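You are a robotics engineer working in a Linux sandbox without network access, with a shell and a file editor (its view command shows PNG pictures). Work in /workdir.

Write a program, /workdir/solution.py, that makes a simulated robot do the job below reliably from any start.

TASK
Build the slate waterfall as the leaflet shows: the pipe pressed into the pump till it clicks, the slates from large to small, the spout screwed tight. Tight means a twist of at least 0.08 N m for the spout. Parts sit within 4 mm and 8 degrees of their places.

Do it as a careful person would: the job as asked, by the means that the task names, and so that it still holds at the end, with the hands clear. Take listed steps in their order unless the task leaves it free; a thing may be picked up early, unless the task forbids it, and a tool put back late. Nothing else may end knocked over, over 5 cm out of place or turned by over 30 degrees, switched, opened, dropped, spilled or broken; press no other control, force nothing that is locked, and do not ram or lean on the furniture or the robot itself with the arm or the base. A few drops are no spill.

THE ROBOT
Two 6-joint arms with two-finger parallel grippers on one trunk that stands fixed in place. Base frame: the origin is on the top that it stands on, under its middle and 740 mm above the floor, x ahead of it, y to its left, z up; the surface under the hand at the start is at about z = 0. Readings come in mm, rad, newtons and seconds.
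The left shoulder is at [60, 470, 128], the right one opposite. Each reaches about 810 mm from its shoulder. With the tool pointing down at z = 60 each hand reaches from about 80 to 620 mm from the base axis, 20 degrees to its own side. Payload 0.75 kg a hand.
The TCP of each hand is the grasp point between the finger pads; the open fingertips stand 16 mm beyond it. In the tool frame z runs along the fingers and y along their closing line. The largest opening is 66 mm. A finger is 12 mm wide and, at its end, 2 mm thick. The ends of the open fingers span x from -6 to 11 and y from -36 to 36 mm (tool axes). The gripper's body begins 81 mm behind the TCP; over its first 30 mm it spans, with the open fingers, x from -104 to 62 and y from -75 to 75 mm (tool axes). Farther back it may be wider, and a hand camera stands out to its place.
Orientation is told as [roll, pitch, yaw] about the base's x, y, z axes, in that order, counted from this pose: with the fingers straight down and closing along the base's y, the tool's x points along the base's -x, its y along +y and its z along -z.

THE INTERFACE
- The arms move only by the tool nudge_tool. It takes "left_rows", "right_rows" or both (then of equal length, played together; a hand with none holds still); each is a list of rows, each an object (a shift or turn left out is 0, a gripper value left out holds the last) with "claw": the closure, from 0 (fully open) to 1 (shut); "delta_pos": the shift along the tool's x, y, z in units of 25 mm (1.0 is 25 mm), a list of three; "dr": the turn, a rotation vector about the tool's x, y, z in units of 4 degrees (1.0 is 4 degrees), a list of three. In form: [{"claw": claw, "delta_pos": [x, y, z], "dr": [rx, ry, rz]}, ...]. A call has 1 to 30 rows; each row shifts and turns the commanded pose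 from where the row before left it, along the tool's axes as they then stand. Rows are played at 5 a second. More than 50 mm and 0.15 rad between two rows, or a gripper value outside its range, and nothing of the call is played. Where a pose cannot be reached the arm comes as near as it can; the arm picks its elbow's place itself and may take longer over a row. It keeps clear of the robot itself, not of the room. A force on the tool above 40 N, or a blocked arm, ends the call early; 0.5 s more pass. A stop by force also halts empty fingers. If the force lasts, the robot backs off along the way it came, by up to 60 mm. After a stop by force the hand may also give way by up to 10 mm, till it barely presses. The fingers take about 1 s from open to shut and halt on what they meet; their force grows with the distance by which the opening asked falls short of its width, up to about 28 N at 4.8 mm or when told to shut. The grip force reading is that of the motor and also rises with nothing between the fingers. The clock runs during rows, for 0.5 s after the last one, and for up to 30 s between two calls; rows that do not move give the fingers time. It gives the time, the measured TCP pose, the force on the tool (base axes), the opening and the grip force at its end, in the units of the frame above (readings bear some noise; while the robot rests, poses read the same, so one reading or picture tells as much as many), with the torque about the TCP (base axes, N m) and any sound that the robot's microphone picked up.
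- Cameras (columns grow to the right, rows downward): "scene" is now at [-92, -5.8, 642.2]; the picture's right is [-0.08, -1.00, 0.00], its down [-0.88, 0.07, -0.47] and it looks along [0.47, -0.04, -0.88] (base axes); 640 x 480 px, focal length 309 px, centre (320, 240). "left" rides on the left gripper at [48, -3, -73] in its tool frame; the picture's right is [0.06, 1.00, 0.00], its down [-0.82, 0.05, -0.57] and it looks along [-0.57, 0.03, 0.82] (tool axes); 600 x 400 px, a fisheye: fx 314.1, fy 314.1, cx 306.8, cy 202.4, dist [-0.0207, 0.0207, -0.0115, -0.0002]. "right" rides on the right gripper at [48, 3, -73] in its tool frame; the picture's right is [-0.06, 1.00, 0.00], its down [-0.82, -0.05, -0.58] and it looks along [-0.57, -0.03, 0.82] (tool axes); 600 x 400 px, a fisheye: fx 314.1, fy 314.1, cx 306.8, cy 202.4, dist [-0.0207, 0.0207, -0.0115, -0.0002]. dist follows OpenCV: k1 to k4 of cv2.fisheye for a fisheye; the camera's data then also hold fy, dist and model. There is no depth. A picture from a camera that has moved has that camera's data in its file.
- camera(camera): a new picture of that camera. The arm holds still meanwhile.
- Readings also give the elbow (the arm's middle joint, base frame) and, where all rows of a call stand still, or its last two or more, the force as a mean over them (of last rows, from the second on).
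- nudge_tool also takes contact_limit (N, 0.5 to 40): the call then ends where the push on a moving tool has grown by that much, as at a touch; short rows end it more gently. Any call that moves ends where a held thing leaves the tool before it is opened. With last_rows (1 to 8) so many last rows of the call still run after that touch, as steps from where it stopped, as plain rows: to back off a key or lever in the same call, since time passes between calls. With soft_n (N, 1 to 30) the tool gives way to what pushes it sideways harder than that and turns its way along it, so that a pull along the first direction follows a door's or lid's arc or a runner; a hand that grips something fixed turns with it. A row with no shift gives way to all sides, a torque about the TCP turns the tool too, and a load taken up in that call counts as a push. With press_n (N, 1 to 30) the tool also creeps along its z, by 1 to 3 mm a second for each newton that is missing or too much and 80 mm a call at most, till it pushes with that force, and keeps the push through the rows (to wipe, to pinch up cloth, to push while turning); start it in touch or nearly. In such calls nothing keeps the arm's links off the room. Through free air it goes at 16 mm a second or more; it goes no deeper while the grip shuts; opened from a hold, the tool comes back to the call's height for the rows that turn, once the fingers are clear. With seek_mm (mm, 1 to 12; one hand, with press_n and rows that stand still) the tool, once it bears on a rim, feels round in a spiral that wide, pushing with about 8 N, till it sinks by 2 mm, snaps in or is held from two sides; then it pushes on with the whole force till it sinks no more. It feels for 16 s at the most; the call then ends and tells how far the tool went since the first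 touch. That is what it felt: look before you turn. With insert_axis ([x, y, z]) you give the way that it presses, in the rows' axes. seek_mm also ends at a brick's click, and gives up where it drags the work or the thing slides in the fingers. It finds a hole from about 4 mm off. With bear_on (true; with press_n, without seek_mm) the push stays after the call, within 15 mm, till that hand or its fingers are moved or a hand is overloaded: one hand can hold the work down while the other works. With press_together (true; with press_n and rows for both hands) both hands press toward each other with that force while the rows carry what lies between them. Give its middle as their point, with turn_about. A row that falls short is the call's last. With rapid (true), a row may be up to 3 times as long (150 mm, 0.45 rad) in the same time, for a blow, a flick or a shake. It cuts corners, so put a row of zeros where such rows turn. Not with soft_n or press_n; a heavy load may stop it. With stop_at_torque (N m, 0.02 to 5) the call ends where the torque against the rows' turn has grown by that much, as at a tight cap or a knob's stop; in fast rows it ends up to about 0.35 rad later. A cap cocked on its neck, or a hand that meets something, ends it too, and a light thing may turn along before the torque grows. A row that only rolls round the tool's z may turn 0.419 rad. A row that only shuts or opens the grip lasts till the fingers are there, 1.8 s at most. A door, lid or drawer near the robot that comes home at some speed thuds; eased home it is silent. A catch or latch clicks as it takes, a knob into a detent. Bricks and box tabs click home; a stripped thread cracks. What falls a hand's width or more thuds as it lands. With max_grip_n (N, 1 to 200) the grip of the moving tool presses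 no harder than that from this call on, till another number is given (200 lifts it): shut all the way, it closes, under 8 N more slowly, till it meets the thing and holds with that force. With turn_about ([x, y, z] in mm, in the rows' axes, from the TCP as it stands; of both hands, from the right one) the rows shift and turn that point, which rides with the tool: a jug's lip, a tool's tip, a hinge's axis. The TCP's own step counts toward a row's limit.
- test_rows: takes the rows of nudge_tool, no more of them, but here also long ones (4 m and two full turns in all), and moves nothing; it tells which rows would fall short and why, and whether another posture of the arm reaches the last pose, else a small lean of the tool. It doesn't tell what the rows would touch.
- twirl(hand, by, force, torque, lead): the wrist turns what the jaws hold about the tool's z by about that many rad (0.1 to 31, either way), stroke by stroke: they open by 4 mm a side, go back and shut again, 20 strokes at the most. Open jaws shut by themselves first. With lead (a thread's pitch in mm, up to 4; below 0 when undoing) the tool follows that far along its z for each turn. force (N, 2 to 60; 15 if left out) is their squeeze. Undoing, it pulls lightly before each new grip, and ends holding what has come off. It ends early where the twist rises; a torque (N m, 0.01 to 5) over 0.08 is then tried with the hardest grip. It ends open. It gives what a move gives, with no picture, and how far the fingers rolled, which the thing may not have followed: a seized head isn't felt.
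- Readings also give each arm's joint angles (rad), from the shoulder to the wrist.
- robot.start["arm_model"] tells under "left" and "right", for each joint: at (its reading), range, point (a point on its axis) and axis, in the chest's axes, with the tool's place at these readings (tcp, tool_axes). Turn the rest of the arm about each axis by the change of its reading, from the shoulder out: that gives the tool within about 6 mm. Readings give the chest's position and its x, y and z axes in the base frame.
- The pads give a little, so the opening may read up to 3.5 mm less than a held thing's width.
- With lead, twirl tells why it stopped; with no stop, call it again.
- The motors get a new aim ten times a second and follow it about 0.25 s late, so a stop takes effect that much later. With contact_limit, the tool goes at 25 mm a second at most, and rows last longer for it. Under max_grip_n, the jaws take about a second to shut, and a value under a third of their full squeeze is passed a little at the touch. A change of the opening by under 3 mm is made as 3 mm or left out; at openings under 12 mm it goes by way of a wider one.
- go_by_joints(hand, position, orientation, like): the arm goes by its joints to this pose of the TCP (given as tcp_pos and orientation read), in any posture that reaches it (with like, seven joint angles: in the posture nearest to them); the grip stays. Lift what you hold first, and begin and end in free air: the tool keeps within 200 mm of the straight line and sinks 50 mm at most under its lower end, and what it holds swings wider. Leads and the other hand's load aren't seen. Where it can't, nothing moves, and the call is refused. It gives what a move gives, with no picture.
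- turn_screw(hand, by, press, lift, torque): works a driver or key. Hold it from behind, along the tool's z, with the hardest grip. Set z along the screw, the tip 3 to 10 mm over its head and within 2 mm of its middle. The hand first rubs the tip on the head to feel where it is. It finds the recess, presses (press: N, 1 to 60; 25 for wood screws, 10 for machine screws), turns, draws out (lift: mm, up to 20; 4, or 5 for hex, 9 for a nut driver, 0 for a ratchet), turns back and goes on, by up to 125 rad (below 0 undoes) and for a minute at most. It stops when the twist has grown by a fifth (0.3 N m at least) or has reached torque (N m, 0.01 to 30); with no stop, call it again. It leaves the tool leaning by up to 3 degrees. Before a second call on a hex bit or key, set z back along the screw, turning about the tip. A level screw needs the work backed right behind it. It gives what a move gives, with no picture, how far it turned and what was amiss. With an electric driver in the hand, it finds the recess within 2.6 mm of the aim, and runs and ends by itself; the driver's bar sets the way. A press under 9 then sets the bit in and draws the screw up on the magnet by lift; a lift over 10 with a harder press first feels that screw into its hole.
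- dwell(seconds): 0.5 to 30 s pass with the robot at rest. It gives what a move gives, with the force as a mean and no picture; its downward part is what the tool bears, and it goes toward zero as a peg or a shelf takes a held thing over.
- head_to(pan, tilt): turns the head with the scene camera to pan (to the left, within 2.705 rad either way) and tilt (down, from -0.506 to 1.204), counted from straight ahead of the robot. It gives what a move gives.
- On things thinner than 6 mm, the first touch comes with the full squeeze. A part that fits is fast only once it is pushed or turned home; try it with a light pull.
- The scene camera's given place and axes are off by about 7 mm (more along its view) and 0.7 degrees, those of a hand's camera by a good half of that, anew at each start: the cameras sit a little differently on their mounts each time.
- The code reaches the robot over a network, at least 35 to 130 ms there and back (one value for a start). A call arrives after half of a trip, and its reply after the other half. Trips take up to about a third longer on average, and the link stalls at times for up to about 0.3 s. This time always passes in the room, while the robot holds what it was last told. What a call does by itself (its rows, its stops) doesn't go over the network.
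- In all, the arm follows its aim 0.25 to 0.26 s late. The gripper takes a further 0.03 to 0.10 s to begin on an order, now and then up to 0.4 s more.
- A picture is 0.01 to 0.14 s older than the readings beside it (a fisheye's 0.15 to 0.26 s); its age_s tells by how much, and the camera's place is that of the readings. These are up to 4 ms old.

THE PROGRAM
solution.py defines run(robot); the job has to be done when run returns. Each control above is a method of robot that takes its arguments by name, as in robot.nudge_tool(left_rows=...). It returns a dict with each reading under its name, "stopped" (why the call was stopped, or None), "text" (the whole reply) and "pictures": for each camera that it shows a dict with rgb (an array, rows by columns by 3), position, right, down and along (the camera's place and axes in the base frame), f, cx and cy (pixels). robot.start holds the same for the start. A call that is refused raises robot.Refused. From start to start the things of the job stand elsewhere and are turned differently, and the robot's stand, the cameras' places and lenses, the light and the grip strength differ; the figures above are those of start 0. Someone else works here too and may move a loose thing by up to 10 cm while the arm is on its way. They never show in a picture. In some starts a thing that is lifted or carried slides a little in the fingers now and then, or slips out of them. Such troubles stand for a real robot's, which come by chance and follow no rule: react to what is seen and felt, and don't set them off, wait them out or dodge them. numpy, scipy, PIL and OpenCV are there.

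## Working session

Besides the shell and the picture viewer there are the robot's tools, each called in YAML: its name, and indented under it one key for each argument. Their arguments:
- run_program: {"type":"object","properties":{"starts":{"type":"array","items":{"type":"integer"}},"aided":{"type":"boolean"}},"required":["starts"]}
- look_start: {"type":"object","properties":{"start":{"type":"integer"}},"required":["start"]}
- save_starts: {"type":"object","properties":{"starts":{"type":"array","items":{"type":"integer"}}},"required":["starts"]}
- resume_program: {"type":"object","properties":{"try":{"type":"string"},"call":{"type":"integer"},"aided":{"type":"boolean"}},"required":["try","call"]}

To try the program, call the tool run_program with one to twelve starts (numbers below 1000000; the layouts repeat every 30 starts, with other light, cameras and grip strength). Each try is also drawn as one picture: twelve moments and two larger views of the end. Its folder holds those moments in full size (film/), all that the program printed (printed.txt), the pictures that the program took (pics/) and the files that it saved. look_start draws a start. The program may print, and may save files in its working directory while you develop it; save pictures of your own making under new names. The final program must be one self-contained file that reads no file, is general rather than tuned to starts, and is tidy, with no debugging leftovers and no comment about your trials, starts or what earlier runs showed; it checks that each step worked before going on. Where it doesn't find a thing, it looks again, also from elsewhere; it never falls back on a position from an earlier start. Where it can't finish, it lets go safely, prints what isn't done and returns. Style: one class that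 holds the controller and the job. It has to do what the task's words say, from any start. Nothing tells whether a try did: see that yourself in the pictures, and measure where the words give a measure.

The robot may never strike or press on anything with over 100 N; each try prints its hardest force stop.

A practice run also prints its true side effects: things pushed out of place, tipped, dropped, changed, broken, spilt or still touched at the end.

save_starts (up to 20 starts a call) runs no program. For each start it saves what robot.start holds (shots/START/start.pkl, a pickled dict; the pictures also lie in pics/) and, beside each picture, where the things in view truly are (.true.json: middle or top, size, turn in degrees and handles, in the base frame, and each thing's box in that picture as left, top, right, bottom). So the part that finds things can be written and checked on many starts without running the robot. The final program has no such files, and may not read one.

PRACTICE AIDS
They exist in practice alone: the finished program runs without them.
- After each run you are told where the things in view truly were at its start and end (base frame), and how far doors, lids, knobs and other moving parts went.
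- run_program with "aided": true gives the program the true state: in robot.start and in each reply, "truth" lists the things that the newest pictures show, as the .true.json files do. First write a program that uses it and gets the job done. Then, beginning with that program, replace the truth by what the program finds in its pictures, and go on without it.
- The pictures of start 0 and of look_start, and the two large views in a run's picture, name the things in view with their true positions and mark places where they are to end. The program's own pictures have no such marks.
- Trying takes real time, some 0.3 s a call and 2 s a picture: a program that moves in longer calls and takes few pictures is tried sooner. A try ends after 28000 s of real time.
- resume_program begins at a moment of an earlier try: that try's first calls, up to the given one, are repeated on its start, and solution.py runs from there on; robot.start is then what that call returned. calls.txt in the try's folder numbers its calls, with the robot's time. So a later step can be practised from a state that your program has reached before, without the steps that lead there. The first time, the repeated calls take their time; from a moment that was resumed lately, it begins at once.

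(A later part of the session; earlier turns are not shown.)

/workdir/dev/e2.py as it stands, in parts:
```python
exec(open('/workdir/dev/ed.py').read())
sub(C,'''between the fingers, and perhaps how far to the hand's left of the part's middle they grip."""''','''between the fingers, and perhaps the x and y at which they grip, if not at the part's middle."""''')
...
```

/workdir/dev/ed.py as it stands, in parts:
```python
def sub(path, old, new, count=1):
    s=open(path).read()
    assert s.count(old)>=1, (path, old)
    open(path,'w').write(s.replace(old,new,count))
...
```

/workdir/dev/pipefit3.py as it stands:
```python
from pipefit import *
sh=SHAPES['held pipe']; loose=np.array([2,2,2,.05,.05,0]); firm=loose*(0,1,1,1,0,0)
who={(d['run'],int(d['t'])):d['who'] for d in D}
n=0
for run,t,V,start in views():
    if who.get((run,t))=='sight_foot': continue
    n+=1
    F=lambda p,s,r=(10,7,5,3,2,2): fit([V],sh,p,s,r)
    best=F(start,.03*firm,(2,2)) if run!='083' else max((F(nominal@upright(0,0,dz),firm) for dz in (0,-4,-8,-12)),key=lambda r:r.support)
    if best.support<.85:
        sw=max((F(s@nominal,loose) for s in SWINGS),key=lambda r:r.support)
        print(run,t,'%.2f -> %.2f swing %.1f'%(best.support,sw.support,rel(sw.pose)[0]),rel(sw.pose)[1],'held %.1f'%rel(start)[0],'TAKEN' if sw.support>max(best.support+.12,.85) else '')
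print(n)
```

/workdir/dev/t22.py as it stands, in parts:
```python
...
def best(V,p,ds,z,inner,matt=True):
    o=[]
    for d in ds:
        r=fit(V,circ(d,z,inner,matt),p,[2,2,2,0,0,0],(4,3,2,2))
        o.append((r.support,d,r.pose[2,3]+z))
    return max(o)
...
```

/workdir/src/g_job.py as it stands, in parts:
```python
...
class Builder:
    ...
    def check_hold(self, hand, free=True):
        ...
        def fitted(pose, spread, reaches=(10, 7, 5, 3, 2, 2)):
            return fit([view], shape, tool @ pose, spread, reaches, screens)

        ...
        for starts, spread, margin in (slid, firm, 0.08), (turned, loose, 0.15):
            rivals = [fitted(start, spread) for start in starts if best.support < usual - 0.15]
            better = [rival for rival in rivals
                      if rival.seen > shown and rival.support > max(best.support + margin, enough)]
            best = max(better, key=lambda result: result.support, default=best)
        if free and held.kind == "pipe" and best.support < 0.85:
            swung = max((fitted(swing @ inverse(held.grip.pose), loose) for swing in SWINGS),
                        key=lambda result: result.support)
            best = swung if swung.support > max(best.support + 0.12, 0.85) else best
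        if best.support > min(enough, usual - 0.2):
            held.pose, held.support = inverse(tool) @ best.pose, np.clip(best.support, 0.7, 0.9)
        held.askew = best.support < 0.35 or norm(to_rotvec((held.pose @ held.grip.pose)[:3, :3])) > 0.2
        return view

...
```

```bash
cd /workdir && python3 - <<'E'
exec(open('/workdir/dev/ed.py').read())
sub(G,'''            best = swung if swung.support > max(best.support + 0.12, 0.85) else best
''','''            best = swung if swung.support > max(best.support, fitted(held.pose, firm).support, 0.73) + 0.12 else best
''')
E
cd dev && sed -i "s/'TAKEN' if sw.support>max(best.support+.12,.85) else ''/'TAKEN' if sw.support>max(best.support,F(start,firm).support if run!='083' else 0,.73)+.12 else ''/" pipefit3.py && python3 pipefit3.py | grep -E "TAKEN|^[0-9]+$"; cd ..; sed -n '/def check_hold/,/return view/p' src/g_job.py; sed -n '/def enter/,/def insert/p' src/g_job.py; ./build.sh final; awk 'length>120' solution.py
```

```text
075_start315 358 0.59 -> 0.95 swing -3.5 [-0.45  0.66 -1.14] held -0.0 TAKEN
083 338 0.79 -> 0.94 swing 8.5 [-0.92 -0.76 -1.52] held 0.1 TAKEN
083 351 0.67 -> 0.86 swing 12.6 [-1.12 -0.67 -0.34] held 0.1 TAKEN
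083 360 0.79 -> 0.97 swing 10.5 [-0.67 -0.76 -1.62] held 0.1 TAKEN
083 381 0.67 -> 0.92 swing 16.6 [-0.35 -0.69 -1.01] held 0.1 TAKEN
083 395 0.69 -> 0.94 swing 18.1 [-0.18 -0.68 -0.82] held 0.1 TAKEN
083 403 0.65 -> 0.95 swing 18.8 [-0.16 -0.67 -1.36] held 0.1 TAKEN
083 417 0.71 -> 0.92 swing 18.4 [-2.83 -1.1  -0.5 ] held 0.1 TAKEN
183
    def check_hold(self, hand, free=True):
        """Sees that the part is still in the fingers, and how it lies there. Most likely it has stayed or slid
        along its height; where it hangs `free`, a shift or a swing can be seen too. The pipe's swing looks much
        like a slide, so it is also tried from the pose in which the pipe was gripped."""
        arm = self.arms[hand]
        held, shape = arm.held, SHAPES.get(f"held {arm.held.kind}", SHAPES[arm.held.kind])
        view = self.picture(hand)
        if arm.opening < held.width - 5:
            raise RuntimeError(f"the {held.kind} has slipped out of the fingers")
        tool, screens, usual = self.tool(hand), self.screens(), held.support or 0.75
        loose = np.array([2, 2, 2, 0.05, 0.05, 0 if shape.round else 0.05])
        firm = loose * (0, 1, 1, 1, 0, 0) if held.kind in ("pipe", "spacer", "spout") else loose

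        def fitted(pose, spread, reaches=(10, 7, 5, 3, 2, 2)):
            return fit([view], shape, tool @ pose, spread, reaches, screens)

        best = fitted(held.pose, firm) if held.support is None else fitted(held.pose, 0.03 * firm, (2, 2))
        enough, shown = np.clip(best.support + 0.3, 0.5, usual - 0.15), 0.6 * best.seen
        slid = [held.pose @ sink for sink in SINKS]
        turned = [swing @ held.pose for swing in SWINGS] + [held.pose @ shift for shift in SHIFTS] if free else []
        for starts, spread, margin in (slid, firm, 0.08), (turned, loose, 0.15):
            rivals = [fitted(start, spread) for start in starts if best.support < usual - 0.15]
            better = [rival for rival in rivals
                      if rival.seen > shown and rival.support > max(best.support + margin, enough)]
            best = max(better, key=lambda result: result.support, default=best)
        if free and held.kind == "pipe" and best.support < 0.85:
            swung = max((fitted(swing @ inverse(held.grip.pose), loose) for swing in SWINGS),
                        key=lambda result: result.support)
            best = swung if swung.support > max(best.support, fitted(held.pose, firm).support, 0.73) + 0.12 else best
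        if best.support > min(enough, usual - 0.2):
            held.pose, held.support = inverse(tool) @ best.pose, np.clip(best.support, 0.7, 0.9)
        held.askew = best.support < 0.35 or norm(to_rotvec((held.pose @ held.grip.pose)[:3, :3])) > 0.2
        return view
    def enter(self, hand, course, step):
        """Taps the held part lightly on its guide's opening, a little aside each time, till it sinks in.
        The pipe has to sink further to count as in, since its foot may be higher than it is thought to be."""
        ledge, sunk = step.entry, 8.5 if step.kind == "pipe" else 3.5
        for offset in TAP_OFFSETS[:8 if step.kind == "pipe" else None] @ turn(2, yaw_of(self.tool(hand))).T:
            for rise in (5, 2):
                self.steer_held(hand, shifted(course(ledge + rise), offset))
            for depth, needed in ((2, 0.8), (4.5, 2.2), (7, 4.3), (9.5, 6.8), (12, 8.5)):
                self.steer_held(hand, shifted(course(ledge - depth), offset), held_up=1.2)
                height = self.held_pose(hand)[2, 3]
                if height < max(ledge - sunk, step.rest + 1.5):
                    return True
                if height > ledge - needed:
                    break
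            if step.kind == "pipe":
                self.steer_held(hand, course(step.entry + 8))
                self.sight_foot(hand, 0.8 * (height - step.entry))
            else:
                ledge = np.clip(height, step.entry - 2.5, step.entry + 2.5)
        return False

    def sight_foot(self, hand, excess):
        """One picture can't tell whether the pipe has slid or swung in the fingers. Once a touch has told by how
        much its foot was thought too high, a picture gives the swing."""
        held, view = self.arms[hand].held, self.picture(hand)
        tool = self.tool(hand)
        starts = [tool @ held.pose @ make_pose((0, 0, 43 - excess), turn(1, angle)) @ upright(0, 0, -43)
                  for angle in (0, 0.04, -0.04, 0.08, -0.08, -0.027 * excess, -0.04 * excess)]
        result = self.best_fit([view], SHAPES["held pipe"], held, starts, [0, 1, 0, 0.03, 0.05, 0])
        if result.support > 0.6:
            held.pose = inverse(tool) @ result.pose

    def insert(self, hand, step, goal):
```

run_program:
  starts: [359,360,361,362,363,364,365,366]
  aided: false

```text
start 359: the program ran to its end; ended at 1810 s after 1544 calls; force stops 0; side effects: none; picture: runs/088_start359/film.png
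truly, at the start (base frame, mm): waterfall basin middle [204.0, 35.0, 28.0], turned 172.0 degrees; cordless pump middle [182.0, 374.0, 17.0], turned 148.0 degrees; filter jacket middle [260.0, 488.0, 13.0], turned -19.0 degrees; basin deck middle [421.0, 284.0, 11.0], turned -90.0 degrees; largest slate middle [35.0, -315.0, 5.0], turned 171.0 degrees; spacer middle [153.0, -133.0, 7.0], turned 12.0 degrees; large slate middle [490.0, -256.0, 5.0], turned 100.0 degrees; spacer middle [168.0, -179.0, 7.0], turned -131.0 degrees; middle slate middle [385.0, -58.0, 5.0], turned -85.0 degrees; small slate middle [358.0, -178.0, 5.0], turned 84.0 degrees; spacer middle [339.0, -330.0, 7.0], turned -26.0 degrees; smallest slate middle [253.0, -329.0, 5.0], turned -144.0 degrees; plant cup middle [330.0, -256.0, 33.0], turned 17.0 degrees; plant cup middle [246.0, -221.0, 33.0], turned -1.0 degrees; riser pipe middle [271.0, 380.0, 84.0], turned -120.0 degrees; spout middle [556.0, -246.0, 15.0], turned 73.0 degrees
truly, at the end (base frame, mm): waterfall basin middle [204.0, 35.0, 28.0], turned 172.0 degrees; basin deck middle [205.0, 35.0, 57.0], turned 172.0 degrees; largest slate middle [204.0, 36.0, 72.0], turned -8.0 degrees; large slate middle [205.0, 36.0, 96.0], turned 52.0 degrees; middle slate middle [205.0, 36.0, 120.0], turned -69.0 degrees; small slate middle [205.0, 36.0, 144.0], turned 11.0 degrees; smallest slate middle [205.0, 36.0, 168.0], turned -99.0 degrees; plant cup middle [288.0, 71.0, 56.0], turned -128.0 degrees; plant cup middle [121.0, 0.0, 56.0], turned -10.0 degrees; spout middle [204.0, 36.0, 189.0], turned 110.0 degrees; wiper head middle [55.0, 685.0, 23.0], turned -90.0 degrees; rake head middle [105.0, 745.0, 22.0], turned -90.0 degrees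; brush head middle [5.0, 745.0, 20.0], turned -90.0 degrees; cottage middle [250.0, -635.0, 26.0], turned -90.0 degrees; cottage roof middle [250.0, -540.0, 16.0], turned -90.0 degrees; fir trunk middle [335.0, -645.0, 34.0], turned -90.0 degrees
The waterfall is built.

start 360: the program ran to its end; ended at 1731 s after 1530 calls; force stops 0; side effects: none; picture: runs/088_start360/film.png
truly, at the start (base frame, mm): waterfall basin middle [178.0, 9.0, 28.0], turned 2.0 degrees; cordless pump middle [396.0, 75.0, 17.0], turned -100.0 degrees; filter jacket middle [35.0, 168.0, 13.0], turned -119.0 degrees; basin deck middle [334.0, 295.0, 11.0], turned -90.0 degrees; largest slate middle [189.0, -203.0, 5.0], turned -84.0 degrees; spacer middle [347.0, -129.0, 7.0], turned -92.0 degrees; large slate middle [414.0, -182.0, 5.0], turned -84.0 degrees; spacer middle [355.0, -453.0, 7.0], turned 47.0 degrees; middle slate middle [386.0, -47.0, 5.0], turned 47.0 degrees; spacer middle [357.0, -303.0, 7.0], turned -123.0 degrees; small slate middle [31.0, -131.0, 5.0], turned -117.0 degrees; spacer middle [438.0, -363.0, 7.0], turned -86.0 degrees; smallest slate middle [276.0, -313.0, 5.0], turned 160.0 degrees; plant cup middle [161.0, -342.0, 33.0], turned -166.0 degrees; plant cup middle [349.0, -509.0, 33.0], turned -8.0 degrees; riser pipe middle [158.0, 322.0, 84.0], turned -101.0 degrees
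truly, at the end (base frame, mm): waterfall basin middle [177.0, 10.0, 28.0], turned 2.0 degrees; basin deck middle [177.0, 10.0, 57.0], turned 2.0 degrees; largest slate middle [177.0, 10.0, 72.0], turned 2.0 degrees; spacer middle [177.0, 9.0, 156.0], turned -76.0 degrees; large slate middle [177.0, 9.0, 96.0], turned -117.0 degrees; middle slate middle [177.0, 9.0, 120.0], turned 122.0 degrees; small slate middle [177.0, 9.0, 144.0], turned -160.0 degrees; smallest slate middle [178.0, 10.0, 168.0], turned -91.0 degrees; plant cup middle [101.0, -38.0, 56.0], turned 104.0 degrees; plant cup middle [254.0, 58.0, 56.0], turned -161.0 degrees; riser pipe middle [177.0, 10.0, 105.0], turned 47.0 degrees; spout middle [177.0, 10.0, 189.0], turned 45.0 degrees; cottage middle [200.0, -685.0, 26.0], turned -90.0 degrees; rake head middle [55.0, 695.0, 22.0], turned -90.0 degrees; wiper head middle [5.0, 635.0, 23.0], turned -90.0 degrees; cottage roof middle [200.0, -590.0, 16.0], turned -90.0 degrees
The waterfall is built.

start 361: the program ran to its end; ended at 2038 s after 1763 calls; force stops 0; side effects: none; picture: runs/088_start361/film.png
truly, at the start (base frame, mm): waterfall basin middle [310.0, 139.0, 28.0], turned -90.0 degrees; cordless pump middle [447.0, 311.0, 17.0], turned 174.0 degrees; filter jacket middle [196.0, 343.0, 13.0], turned -169.0 degrees; basin deck middle [438.0, 532.0, 11.0], turned 5.0 degrees; largest slate middle [104.0, 143.0, 5.0], turned -57.0 degrees; spacer middle [327.0, -284.0, 7.0], turned -16.0 degrees; large slate middle [550.0, -127.0, 5.0], turned -92.0 degrees; spacer middle [280.0, -36.0, 7.0], turned -157.0 degrees; middle slate middle [33.0, -156.0, 5.0], turned -132.0 degrees; spacer middle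 [461.0, 141.0, 7.0], turned 38.0 degrees; small slate middle [450.0, -200.0, 5.0], turned 178.0 degrees; spacer middle [103.0, 35.0, 7.0], turned -63.0 degrees; smallest slate middle [454.0, 88.0, 5.0], turned -180.0 degrees; plant cup middle [352.0, -42.0, 33.0], turned -48.0 degrees; plant cup middle [500.0, -269.0, 33.0], turned 146.0 degrees; riser pipe middle [242.0, 485.0, 84.0], turned -124.0 degrees
truly, at the end (base frame, mm): waterfall basin middle [310.0, 139.0, 28.0], turned -91.0 degrees; basin deck middle [311.0, 138.0, 57.0], turned -91.0 degrees; largest slate middle [311.0, 139.0, 72.0], turned -91.0 degrees; large slate middle [311.0, 139.0, 96.0], turned -31.0 degrees; middle slate middle [311.0, 139.0, 120.0], turned -151.0 degrees; spacer middle [311.0, 138.0, 156.0], turned 67.0 degrees; small slate middle [311.0, 138.0, 144.0], turned -70.0 degrees; smallest slate middle [311.0, 138.0, 168.0], turned 179.0 degrees; plant cup middle [266.0, 217.0, 56.0], turned -34.0 degrees; plant cup middle [356.0, 60.0, 56.0], turned 162.0 degrees; spout middle [311.0, 139.0, 189.0], turned -89.0 degrees; wiper head middle [55.0, 835.0, 23.0], turned -90.0 degrees; garden base middle [305.0, -680.0, 12.0], turned -90.0 degrees; cottage middle [250.0, -485.0, 26.0], turned -90.0 degrees; pipe holder middle [242.0, 485.0, 15.0], turned -124.0 degrees; brush head middle [5.0, 895.0, 20.0], turned -90.0 degrees
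The waterfall is built.

start 362: the program ran to its end; ended at 1805 s after 1615 calls; force stops 0; side effects: none; picture: runs/088_start362/film.png
truly, at the start (base frame, mm): waterfall basin middle [286.0, 12.0, 28.0], turned -85.0 degrees; cordless pump middle [442.0, 16.0, 17.0], turned 48.0 degrees; filter jacket middle [112.0, 22.0, 13.0], turned 101.0 degrees; basin deck middle [373.0, 255.0, 11.0], turned -94.0 degrees; largest slate middle [240.0, -215.0, 5.0], turned -90.0 degrees; spacer middle [506.0, -321.0, 7.0], turned -64.0 degrees; large slate middle [459.0, -503.0, 5.0], turned -24.0 degrees; spacer middle [46.0, -291.0, 7.0], turned 81.0 degrees; middle slate middle [45.0, -136.0, 5.0], turned 86.0 degrees; spacer middle [171.0, -325.0, 7.0], turned -16.0 degrees; small slate middle [431.0, -348.0, 5.0], turned 8.0 degrees; spacer middle [357.0, -202.0, 7.0], turned -127.0 degrees; smallest slate middle [437.0, -157.0, 5.0], turned 172.0 degrees; plant cup middle [436.0, -257.0, 33.0], turned -176.0 degrees; plant cup middle [556.0, -411.0, 33.0], turned 120.0 degrees; riser pipe middle [214.0, 358.0, 84.0], turned -60.0 degrees
truly, at the end (base frame, mm): waterfall basin middle [286.0, 12.0, 28.0], turned -85.0 degrees; basin deck middle [286.0, 13.0, 57.0], turned -85.0 degrees; largest slate middle [286.0, 13.0, 72.0], turned -85.0 degrees; large slate middle [286.0, 13.0, 96.0], turned 155.0 degrees; middle slate middle [286.0, 13.0, 120.0], turned 34.0 degrees; small slate middle [286.0, 13.0, 144.0], turned 114.0 degrees; spacer middle [286.0, 13.0, 156.0], turned -108.0 degrees; smallest slate middle [286.0, 13.0, 168.0], turned -176.0 degrees; plant cup middle [234.0, 87.0, 56.0], turned -156.0 degrees; plant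 cup middle [338.0, -61.0, 56.0], turned -98.0 degrees; spout middle [286.0, 13.0, 189.0], turned 74.0 degrees; wiper head middle [55.0, 635.0, 23.0], turned -90.0 degrees; rake head middle [105.0, 695.0, 22.0], turned -90.0 degrees; brush head middle [5.0, 695.0, 20.0], turned -90.0 degrees; cottage middle [250.0, -685.0, 26.0], turned -90.0 degrees; cottage roof middle [250.0, -590.0, 16.0], turned -90.0 degrees
The waterfall is built.

start 363: the program ran to its end; ended at 1837 s after 1431 calls; force stops 0; side effects: none; picture: runs/088_start363/film.png
truly, at the start (base frame, mm): waterfall basin middle [328.0, -9.0, 28.0], turned -89.0 degrees; cordless pump middle [119.0, 15.0, 17.0], turned -95.0 degrees; filter jacket middle [169.0, 91.0, 13.0], turned 152.0 degrees; basin deck middle [446.0, 365.0, 11.0], turned 157.0 degrees; largest slate middle [237.0, -225.0, 5.0], turned -70.0 degrees; spacer middle [508.0, -404.0, 7.0], turned -177.0 degrees; large slate middle [398.0, -248.0, 5.0], turned 154.0 degrees; spacer middle [375.0, -339.0, 7.0], turned -177.0 degrees; middle slate middle [617.0, -306.0, 5.0], turned 30.0 degrees; spacer middle [407.0, -164.0, 7.0], turned 41.0 degrees; small slate middle [275.0, -405.0, 5.0], turned 129.0 degrees; spacer middle [430.0, -537.0, 7.0], turned 161.0 degrees; smallest slate middle [65.0, -144.0, 5.0], turned 93.0 degrees; plant cup middle [453.0, -109.0, 33.0], turned -84.0 degrees; plant cup middle [110.0, -353.0, 33.0], turned -129.0 degrees; riser pipe middle [264.0, 284.0, 84.0], turned -118.0 degrees
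truly, at the end (base frame, mm): waterfall basin middle [328.0, -9.0, 28.0], turned -89.0 degrees; basin deck middle [329.0, -8.0, 57.0], turned 91.0 degrees; largest slate middle [329.0, -8.0, 72.0], turned -89.0 degrees; large slate middle [328.0, -9.0, 96.0], turned 151.0 degrees; middle slate middle [329.0, -9.0, 120.0], turned 32.0 degrees; small slate middle [329.0, -8.0, 144.0], turned -70.0 degrees; smallest slate middle [329.0, -8.0, 168.0], turned -1.0 degrees; plant cup middle [376.0, -85.0, 56.0], turned 58.0 degrees; plant cup middle [281.0, 69.0, 56.0], turned 22.0 degrees; spout middle [328.0, -9.0, 189.0], turned -91.0 degrees; wiper head middle [55.0, 635.0, 23.0], turned -90.0 degrees; rake head middle [105.0, 695.0, 22.0], turned -90.0 degrees; brush head middle [5.0, 695.0, 20.0], turned -90.0 degrees; cottage middle [250.0, -685.0, 26.0], turned -90.0 degrees; cottage roof middle [250.0, -590.0, 16.0], turned -90.0 degrees; green tool handle middle [45.0, 800.0, 8.0], turned -90.0 degrees
The waterfall is built.

start 364: the program ran to its end; ended at 1980 s after 1610 calls; force stops 0; side effects: none; picture: runs/088_start364/film.png
truly, at the start (base frame, mm): waterfall basin middle [327.0, -47.0, 28.0], turned -180.0 degrees; cordless pump middle [373.0, 103.0, 17.0], turned 180.0 degrees; filter jacket middle [44.0, 266.0, 13.0], turned -48.0 degrees; basin deck middle [402.0, 277.0, 11.0], turned 93.0 degrees; largest slate middle [264.0, -266.0, 5.0], turned -102.0 degrees; spacer middle [452.0, -161.0, 7.0], turned -16.0 degrees; large slate middle [161.0, -125.0, 5.0], turned 98.0 degrees; spacer middle [180.0, -322.0, 7.0], turned 118.0 degrees; middle slate middle [23.0, -155.0, 5.0], turned 67.0 degrees; spacer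 middle [245.0, -415.0, 7.0], turned 65.0 degrees; small slate middle [588.0, -348.0, 5.0], turned 40.0 degrees; spacer middle [445.0, -376.0, 7.0], turned 26.0 degrees; smallest slate middle [421.0, -304.0, 5.0], turned -140.0 degrees; plant cup middle [372.0, -187.0, 33.0], turned -172.0 degrees; plant cup middle [534.0, -237.0, 33.0], turned -16.0 degrees; riser pipe middle [274.0, 248.0, 84.0], turned -101.0 degrees
truly, at the end (base frame, mm): waterfall basin middle [327.0, -47.0, 28.0], turned -180.0 degrees; basin deck middle [327.0, -47.0, 57.0], turned -180.0 degrees; largest slate middle [327.0, -47.0, 72.0], turned 1.0 degrees; large slate middle [327.0, -47.0, 96.0], turned -119.0 degrees; middle slate middle [326.0, -47.0, 120.0], turned 120.0 degrees; small slate middle [326.0, -47.0, 144.0], turned 19.0 degrees; smallest slate middle [326.0, -47.0, 168.0], turned 87.0 degrees; plant cup middle [406.0, 0.0, 56.0], turned -169.0 degrees; plant cup middle [250.0, -93.0, 56.0], turned 0.0 degrees; spout middle [327.0, -47.0, 189.0], turned 83.0 degrees; wiper head middle [55.0, 635.0, 23.0], turned -90.0 degrees; rake head middle [105.0, 695.0, 22.0], turned -90.0 degrees; brush head middle [5.0, 695.0, 20.0], turned -90.0 degrees; cottage middle [250.0, -685.0, 26.0], turned -90.0 degrees; cottage roof middle [250.0, -590.0, 16.0], turned -90.0 degrees; green tool handle middle [45.0, 800.0, 8.0], turned -90.0 degrees
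The waterfall is built.

start 365: the program ran to its end; ended at 2329 s after 2363 calls; force stops 0; side effects: none; picture: runs/088_start365/film.png
truly, at the start (base frame, mm): waterfall basin middle [316.0, 134.0, 28.0], turned -85.0 degrees; cordless pump middle [453.0, 51.0, 17.0], turned -42.0 degrees; filter jacket middle [75.0, 139.0, 13.0], turned -122.0 degrees; basin deck middle [428.0, 460.0, 11.0], turned -104.0 degrees; largest slate middle [280.0, -186.0, 5.0], turned -66.0 degrees; spacer middle [621.0, -236.0, 7.0], turned -149.0 degrees; large slate middle [127.0, 44.0, 5.0], turned -172.0 degrees; spacer middle [447.0, -91.0, 7.0], turned 29.0 degrees; middle slate middle [400.0, -194.0, 5.0], turned -124.0 degrees; spacer middle [614.0, -349.0, 7.0], turned -157.0 degrees; small slate middle [68.0, -314.0, 5.0], turned 108.0 degrees; spacer middle [541.0, -209.0, 7.0], turned -17.0 degrees; smallest slate middle [372.0, -348.0, 5.0], turned -173.0 degrees; plant cup middle [198.0, -313.0, 33.0], turned 149.0 degrees; plant cup middle [443.0, -316.0, 33.0], turned 4.0 degrees; riser pipe middle [281.0, 443.0, 84.0], turned -92.0 degrees
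truly, at the end (base frame, mm): waterfall basin middle [316.0, 134.0, 28.0], turned -85.0 degrees; basin deck middle [316.0, 134.0, 57.0], turned 95.0 degrees; largest slate middle [316.0, 134.0, 72.0], turned -85.0 degrees; large slate middle [316.0, 134.0, 96.0], turned -25.0 degrees; middle slate middle [316.0, 134.0, 120.0], turned -146.0 degrees; spacer middle [316.0, 135.0, 156.0], turned -61.0 degrees; small slate middle [316.0, 134.0, 144.0], turned -66.0 degrees; smallest slate middle [316.0, 134.0, 168.0], turned 4.0 degrees; plant cup middle [265.0, 209.0, 56.0], turned -142.0 degrees; plant cup middle [369.0, 61.0, 56.0], turned 12.0 degrees; spout middle [316.0, 134.0, 189.0], turned -78.0 degrees; wiper head middle [55.0, 735.0, 23.0], turned -90.0 degrees; rake head middle [105.0, 795.0, 22.0], turned -90.0 degrees; cottage middle [250.0, -585.0, 26.0], turned -90.0 degrees; brush head middle [5.0, 795.0, 20.0], turned -90.0 degrees; fir trunk middle [335.0, -595.0, 34.0], turned -90.0 degrees
The waterfall is built.

start 366: the program ran to its end; ended at 2341 s after 2471 calls; force stops 0; side effects: none; picture: runs/088_start366/film.png
truly, at the start (base frame, mm): waterfall basin middle [335.0, 201.0, 28.0], turned -73.0 degrees; cordless pump middle [190.0, 378.0, 17.0], turned -64.0 degrees; filter jacket middle [87.0, 600.0, 13.0], turned -141.0 degrees; basin deck middle [417.0, 512.0, 11.0], turned 85.0 degrees; largest slate middle [105.0, 161.0, 5.0], turned -65.0 degrees; spacer middle [344.0, -140.0, 7.0], turned -102.0 degrees; large slate middle [100.0, 14.0, 5.0], turned 93.0 degrees; spacer middle [472.0, 114.0, 7.0], turned 3.0 degrees; middle slate middle [429.0, -35.0, 5.0], turned -144.0 degrees; spacer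 middle [478.0, -145.0, 7.0], turned -100.0 degrees; small slate middle [551.0, -65.0, 5.0], turned -38.0 degrees; spacer middle [419.0, -204.0, 7.0], turned -157.0 degrees; smallest slate middle [383.0, -304.0, 5.0], turned 95.0 degrees; plant cup middle [544.0, -215.0, 33.0], turned 129.0 degrees; plant cup middle [343.0, -68.0, 33.0], turned -87.0 degrees; riser pipe middle [279.0, 533.0, 84.0], turned -126.0 degrees
truly, at the end (base frame, mm): waterfall basin middle [335.0, 200.0, 28.0], turned -73.0 degrees; basin deck middle [336.0, 200.0, 57.0], turned -73.0 degrees; largest slate middle [336.0, 200.0, 72.0], turned -73.0 degrees; large slate middle [336.0, 200.0, 96.0], turned 167.0 degrees; middle slate middle [335.0, 199.0, 120.0], turned -134.0 degrees; spacer middle [336.0, 200.0, 156.0], turned 34.0 degrees; small slate middle [336.0, 200.0, 144.0], turned 127.0 degrees; smallest slate middle [336.0, 199.0, 168.0], turned -164.0 degrees; plant cup middle [269.0, 261.0, 56.0], turned -154.0 degrees; plant cup middle [403.0, 138.0, 56.0], turned 35.0 degrees; spout middle [335.0, 200.0, 189.0], turned -129.0 degrees; wiper head middle [55.0, 835.0, 23.0], turned -90.0 degrees; garden base middle [305.0, -680.0, 12.0], turned -90.0 degrees; pipe holder middle [278.0, 533.0, 15.0], turned -126.0 degrees; cottage middle [250.0, -485.0, 26.0], turned -90.0 degrees; brush head middle [5.0, 895.0, 20.0], turned -90.0 degrees
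The waterfall is built.
```

```bash
cd /workdir; cp solution.py final_088.py; for s in 359 360 361 362 363 364 365 366; do echo -n "$s: calls between pictures >40: "; awk '{ if ($4=="camera") { if (n>40) printf "%d@%ds ", n, $2; n=0 } else n++ }' runs/088_start$s/calls.txt; echo; done; python3 - <<'E'
import cv2,numpy as np
ims=[cv2.imread(f'/workdir/runs/088_start{s}/film.png')[600:1000,50:590] for s in range(359,367)]
ims.append(ims[0]*0)
cv2.imwrite('/workdir/view/a.png',np.vstack([np.hstack(ims[i:i+3]) for i in (0,3,6)]))
E
```

```text
359: calls between pictures >40: 84@560s 48@719s 237@1781s 
360: calls between pictures >40: 196@577s 236@1701s 
361: calls between pictures >40: 137@1041s 66@1383s 250@2009s 
362: calls between pictures >40: 123@980s 122@1139s 259@1776s 
363: calls between pictures >40: 302@1809s 
364: calls between pictures >40: 119@907s 122@1232s 235@1952s 
365: calls between pictures >40: 64@194s 98@264s 221@834s 149@892s 68@1491s 62@1738s 235@2301s 
366: calls between pictures >40: 182@1056s 190@1216s 188@1283s 137@1753s 62@1827s 232@2312s 
```

View /workdir/view/a.png

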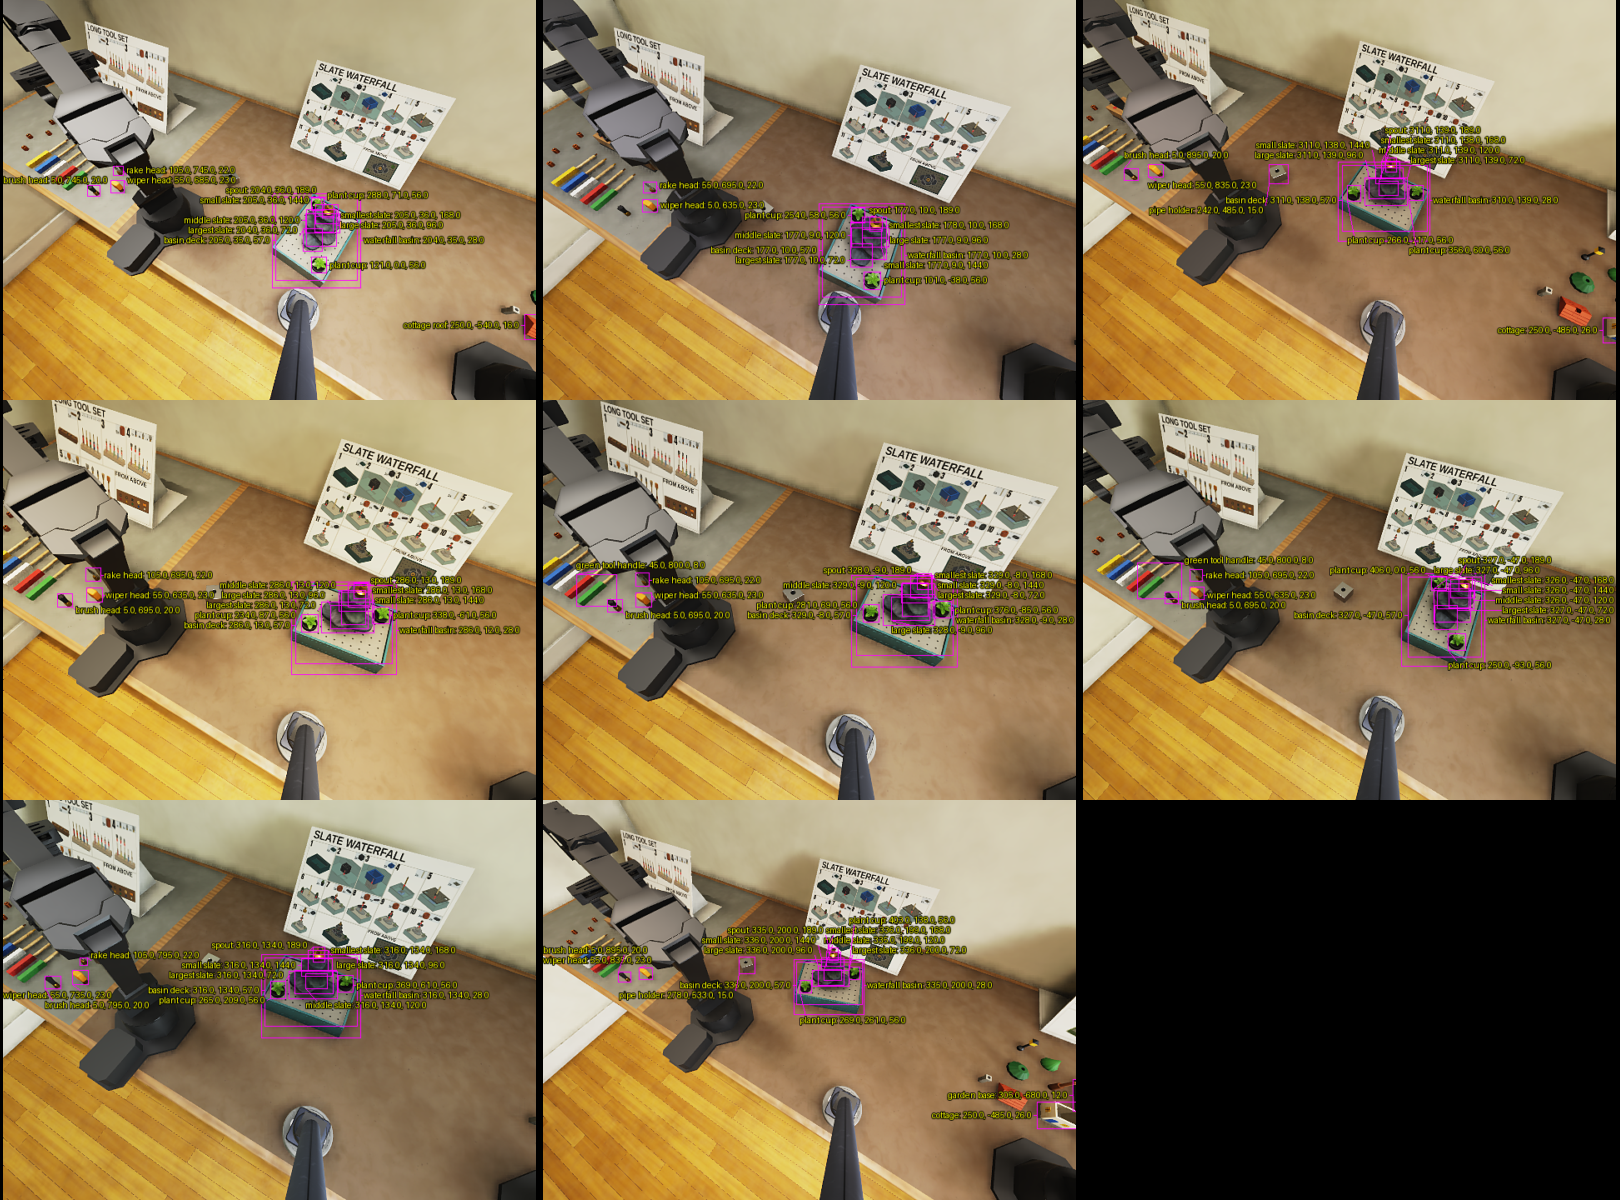

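```bash
cd /workdir && for s in 363 365 366; do awk '{print $4}' runs/088_start$s/calls.txt | sort | uniq -c | tr '\n' ' '; echo; done; cmp solution.py final_088.py && echo same
```

```text
    150 camera     183 dwell      53 go_by_joints       3 head_to     985 nudge_tool      57 test_rows 
    199 camera     230 dwell      57 go_by_joints       6 head_to    1132 nudge_tool     739 test_rows 
    179 camera     211 dwell      58 go_by_joints       6 head_to    1141 nudge_tool     876 test_rows 
same
```

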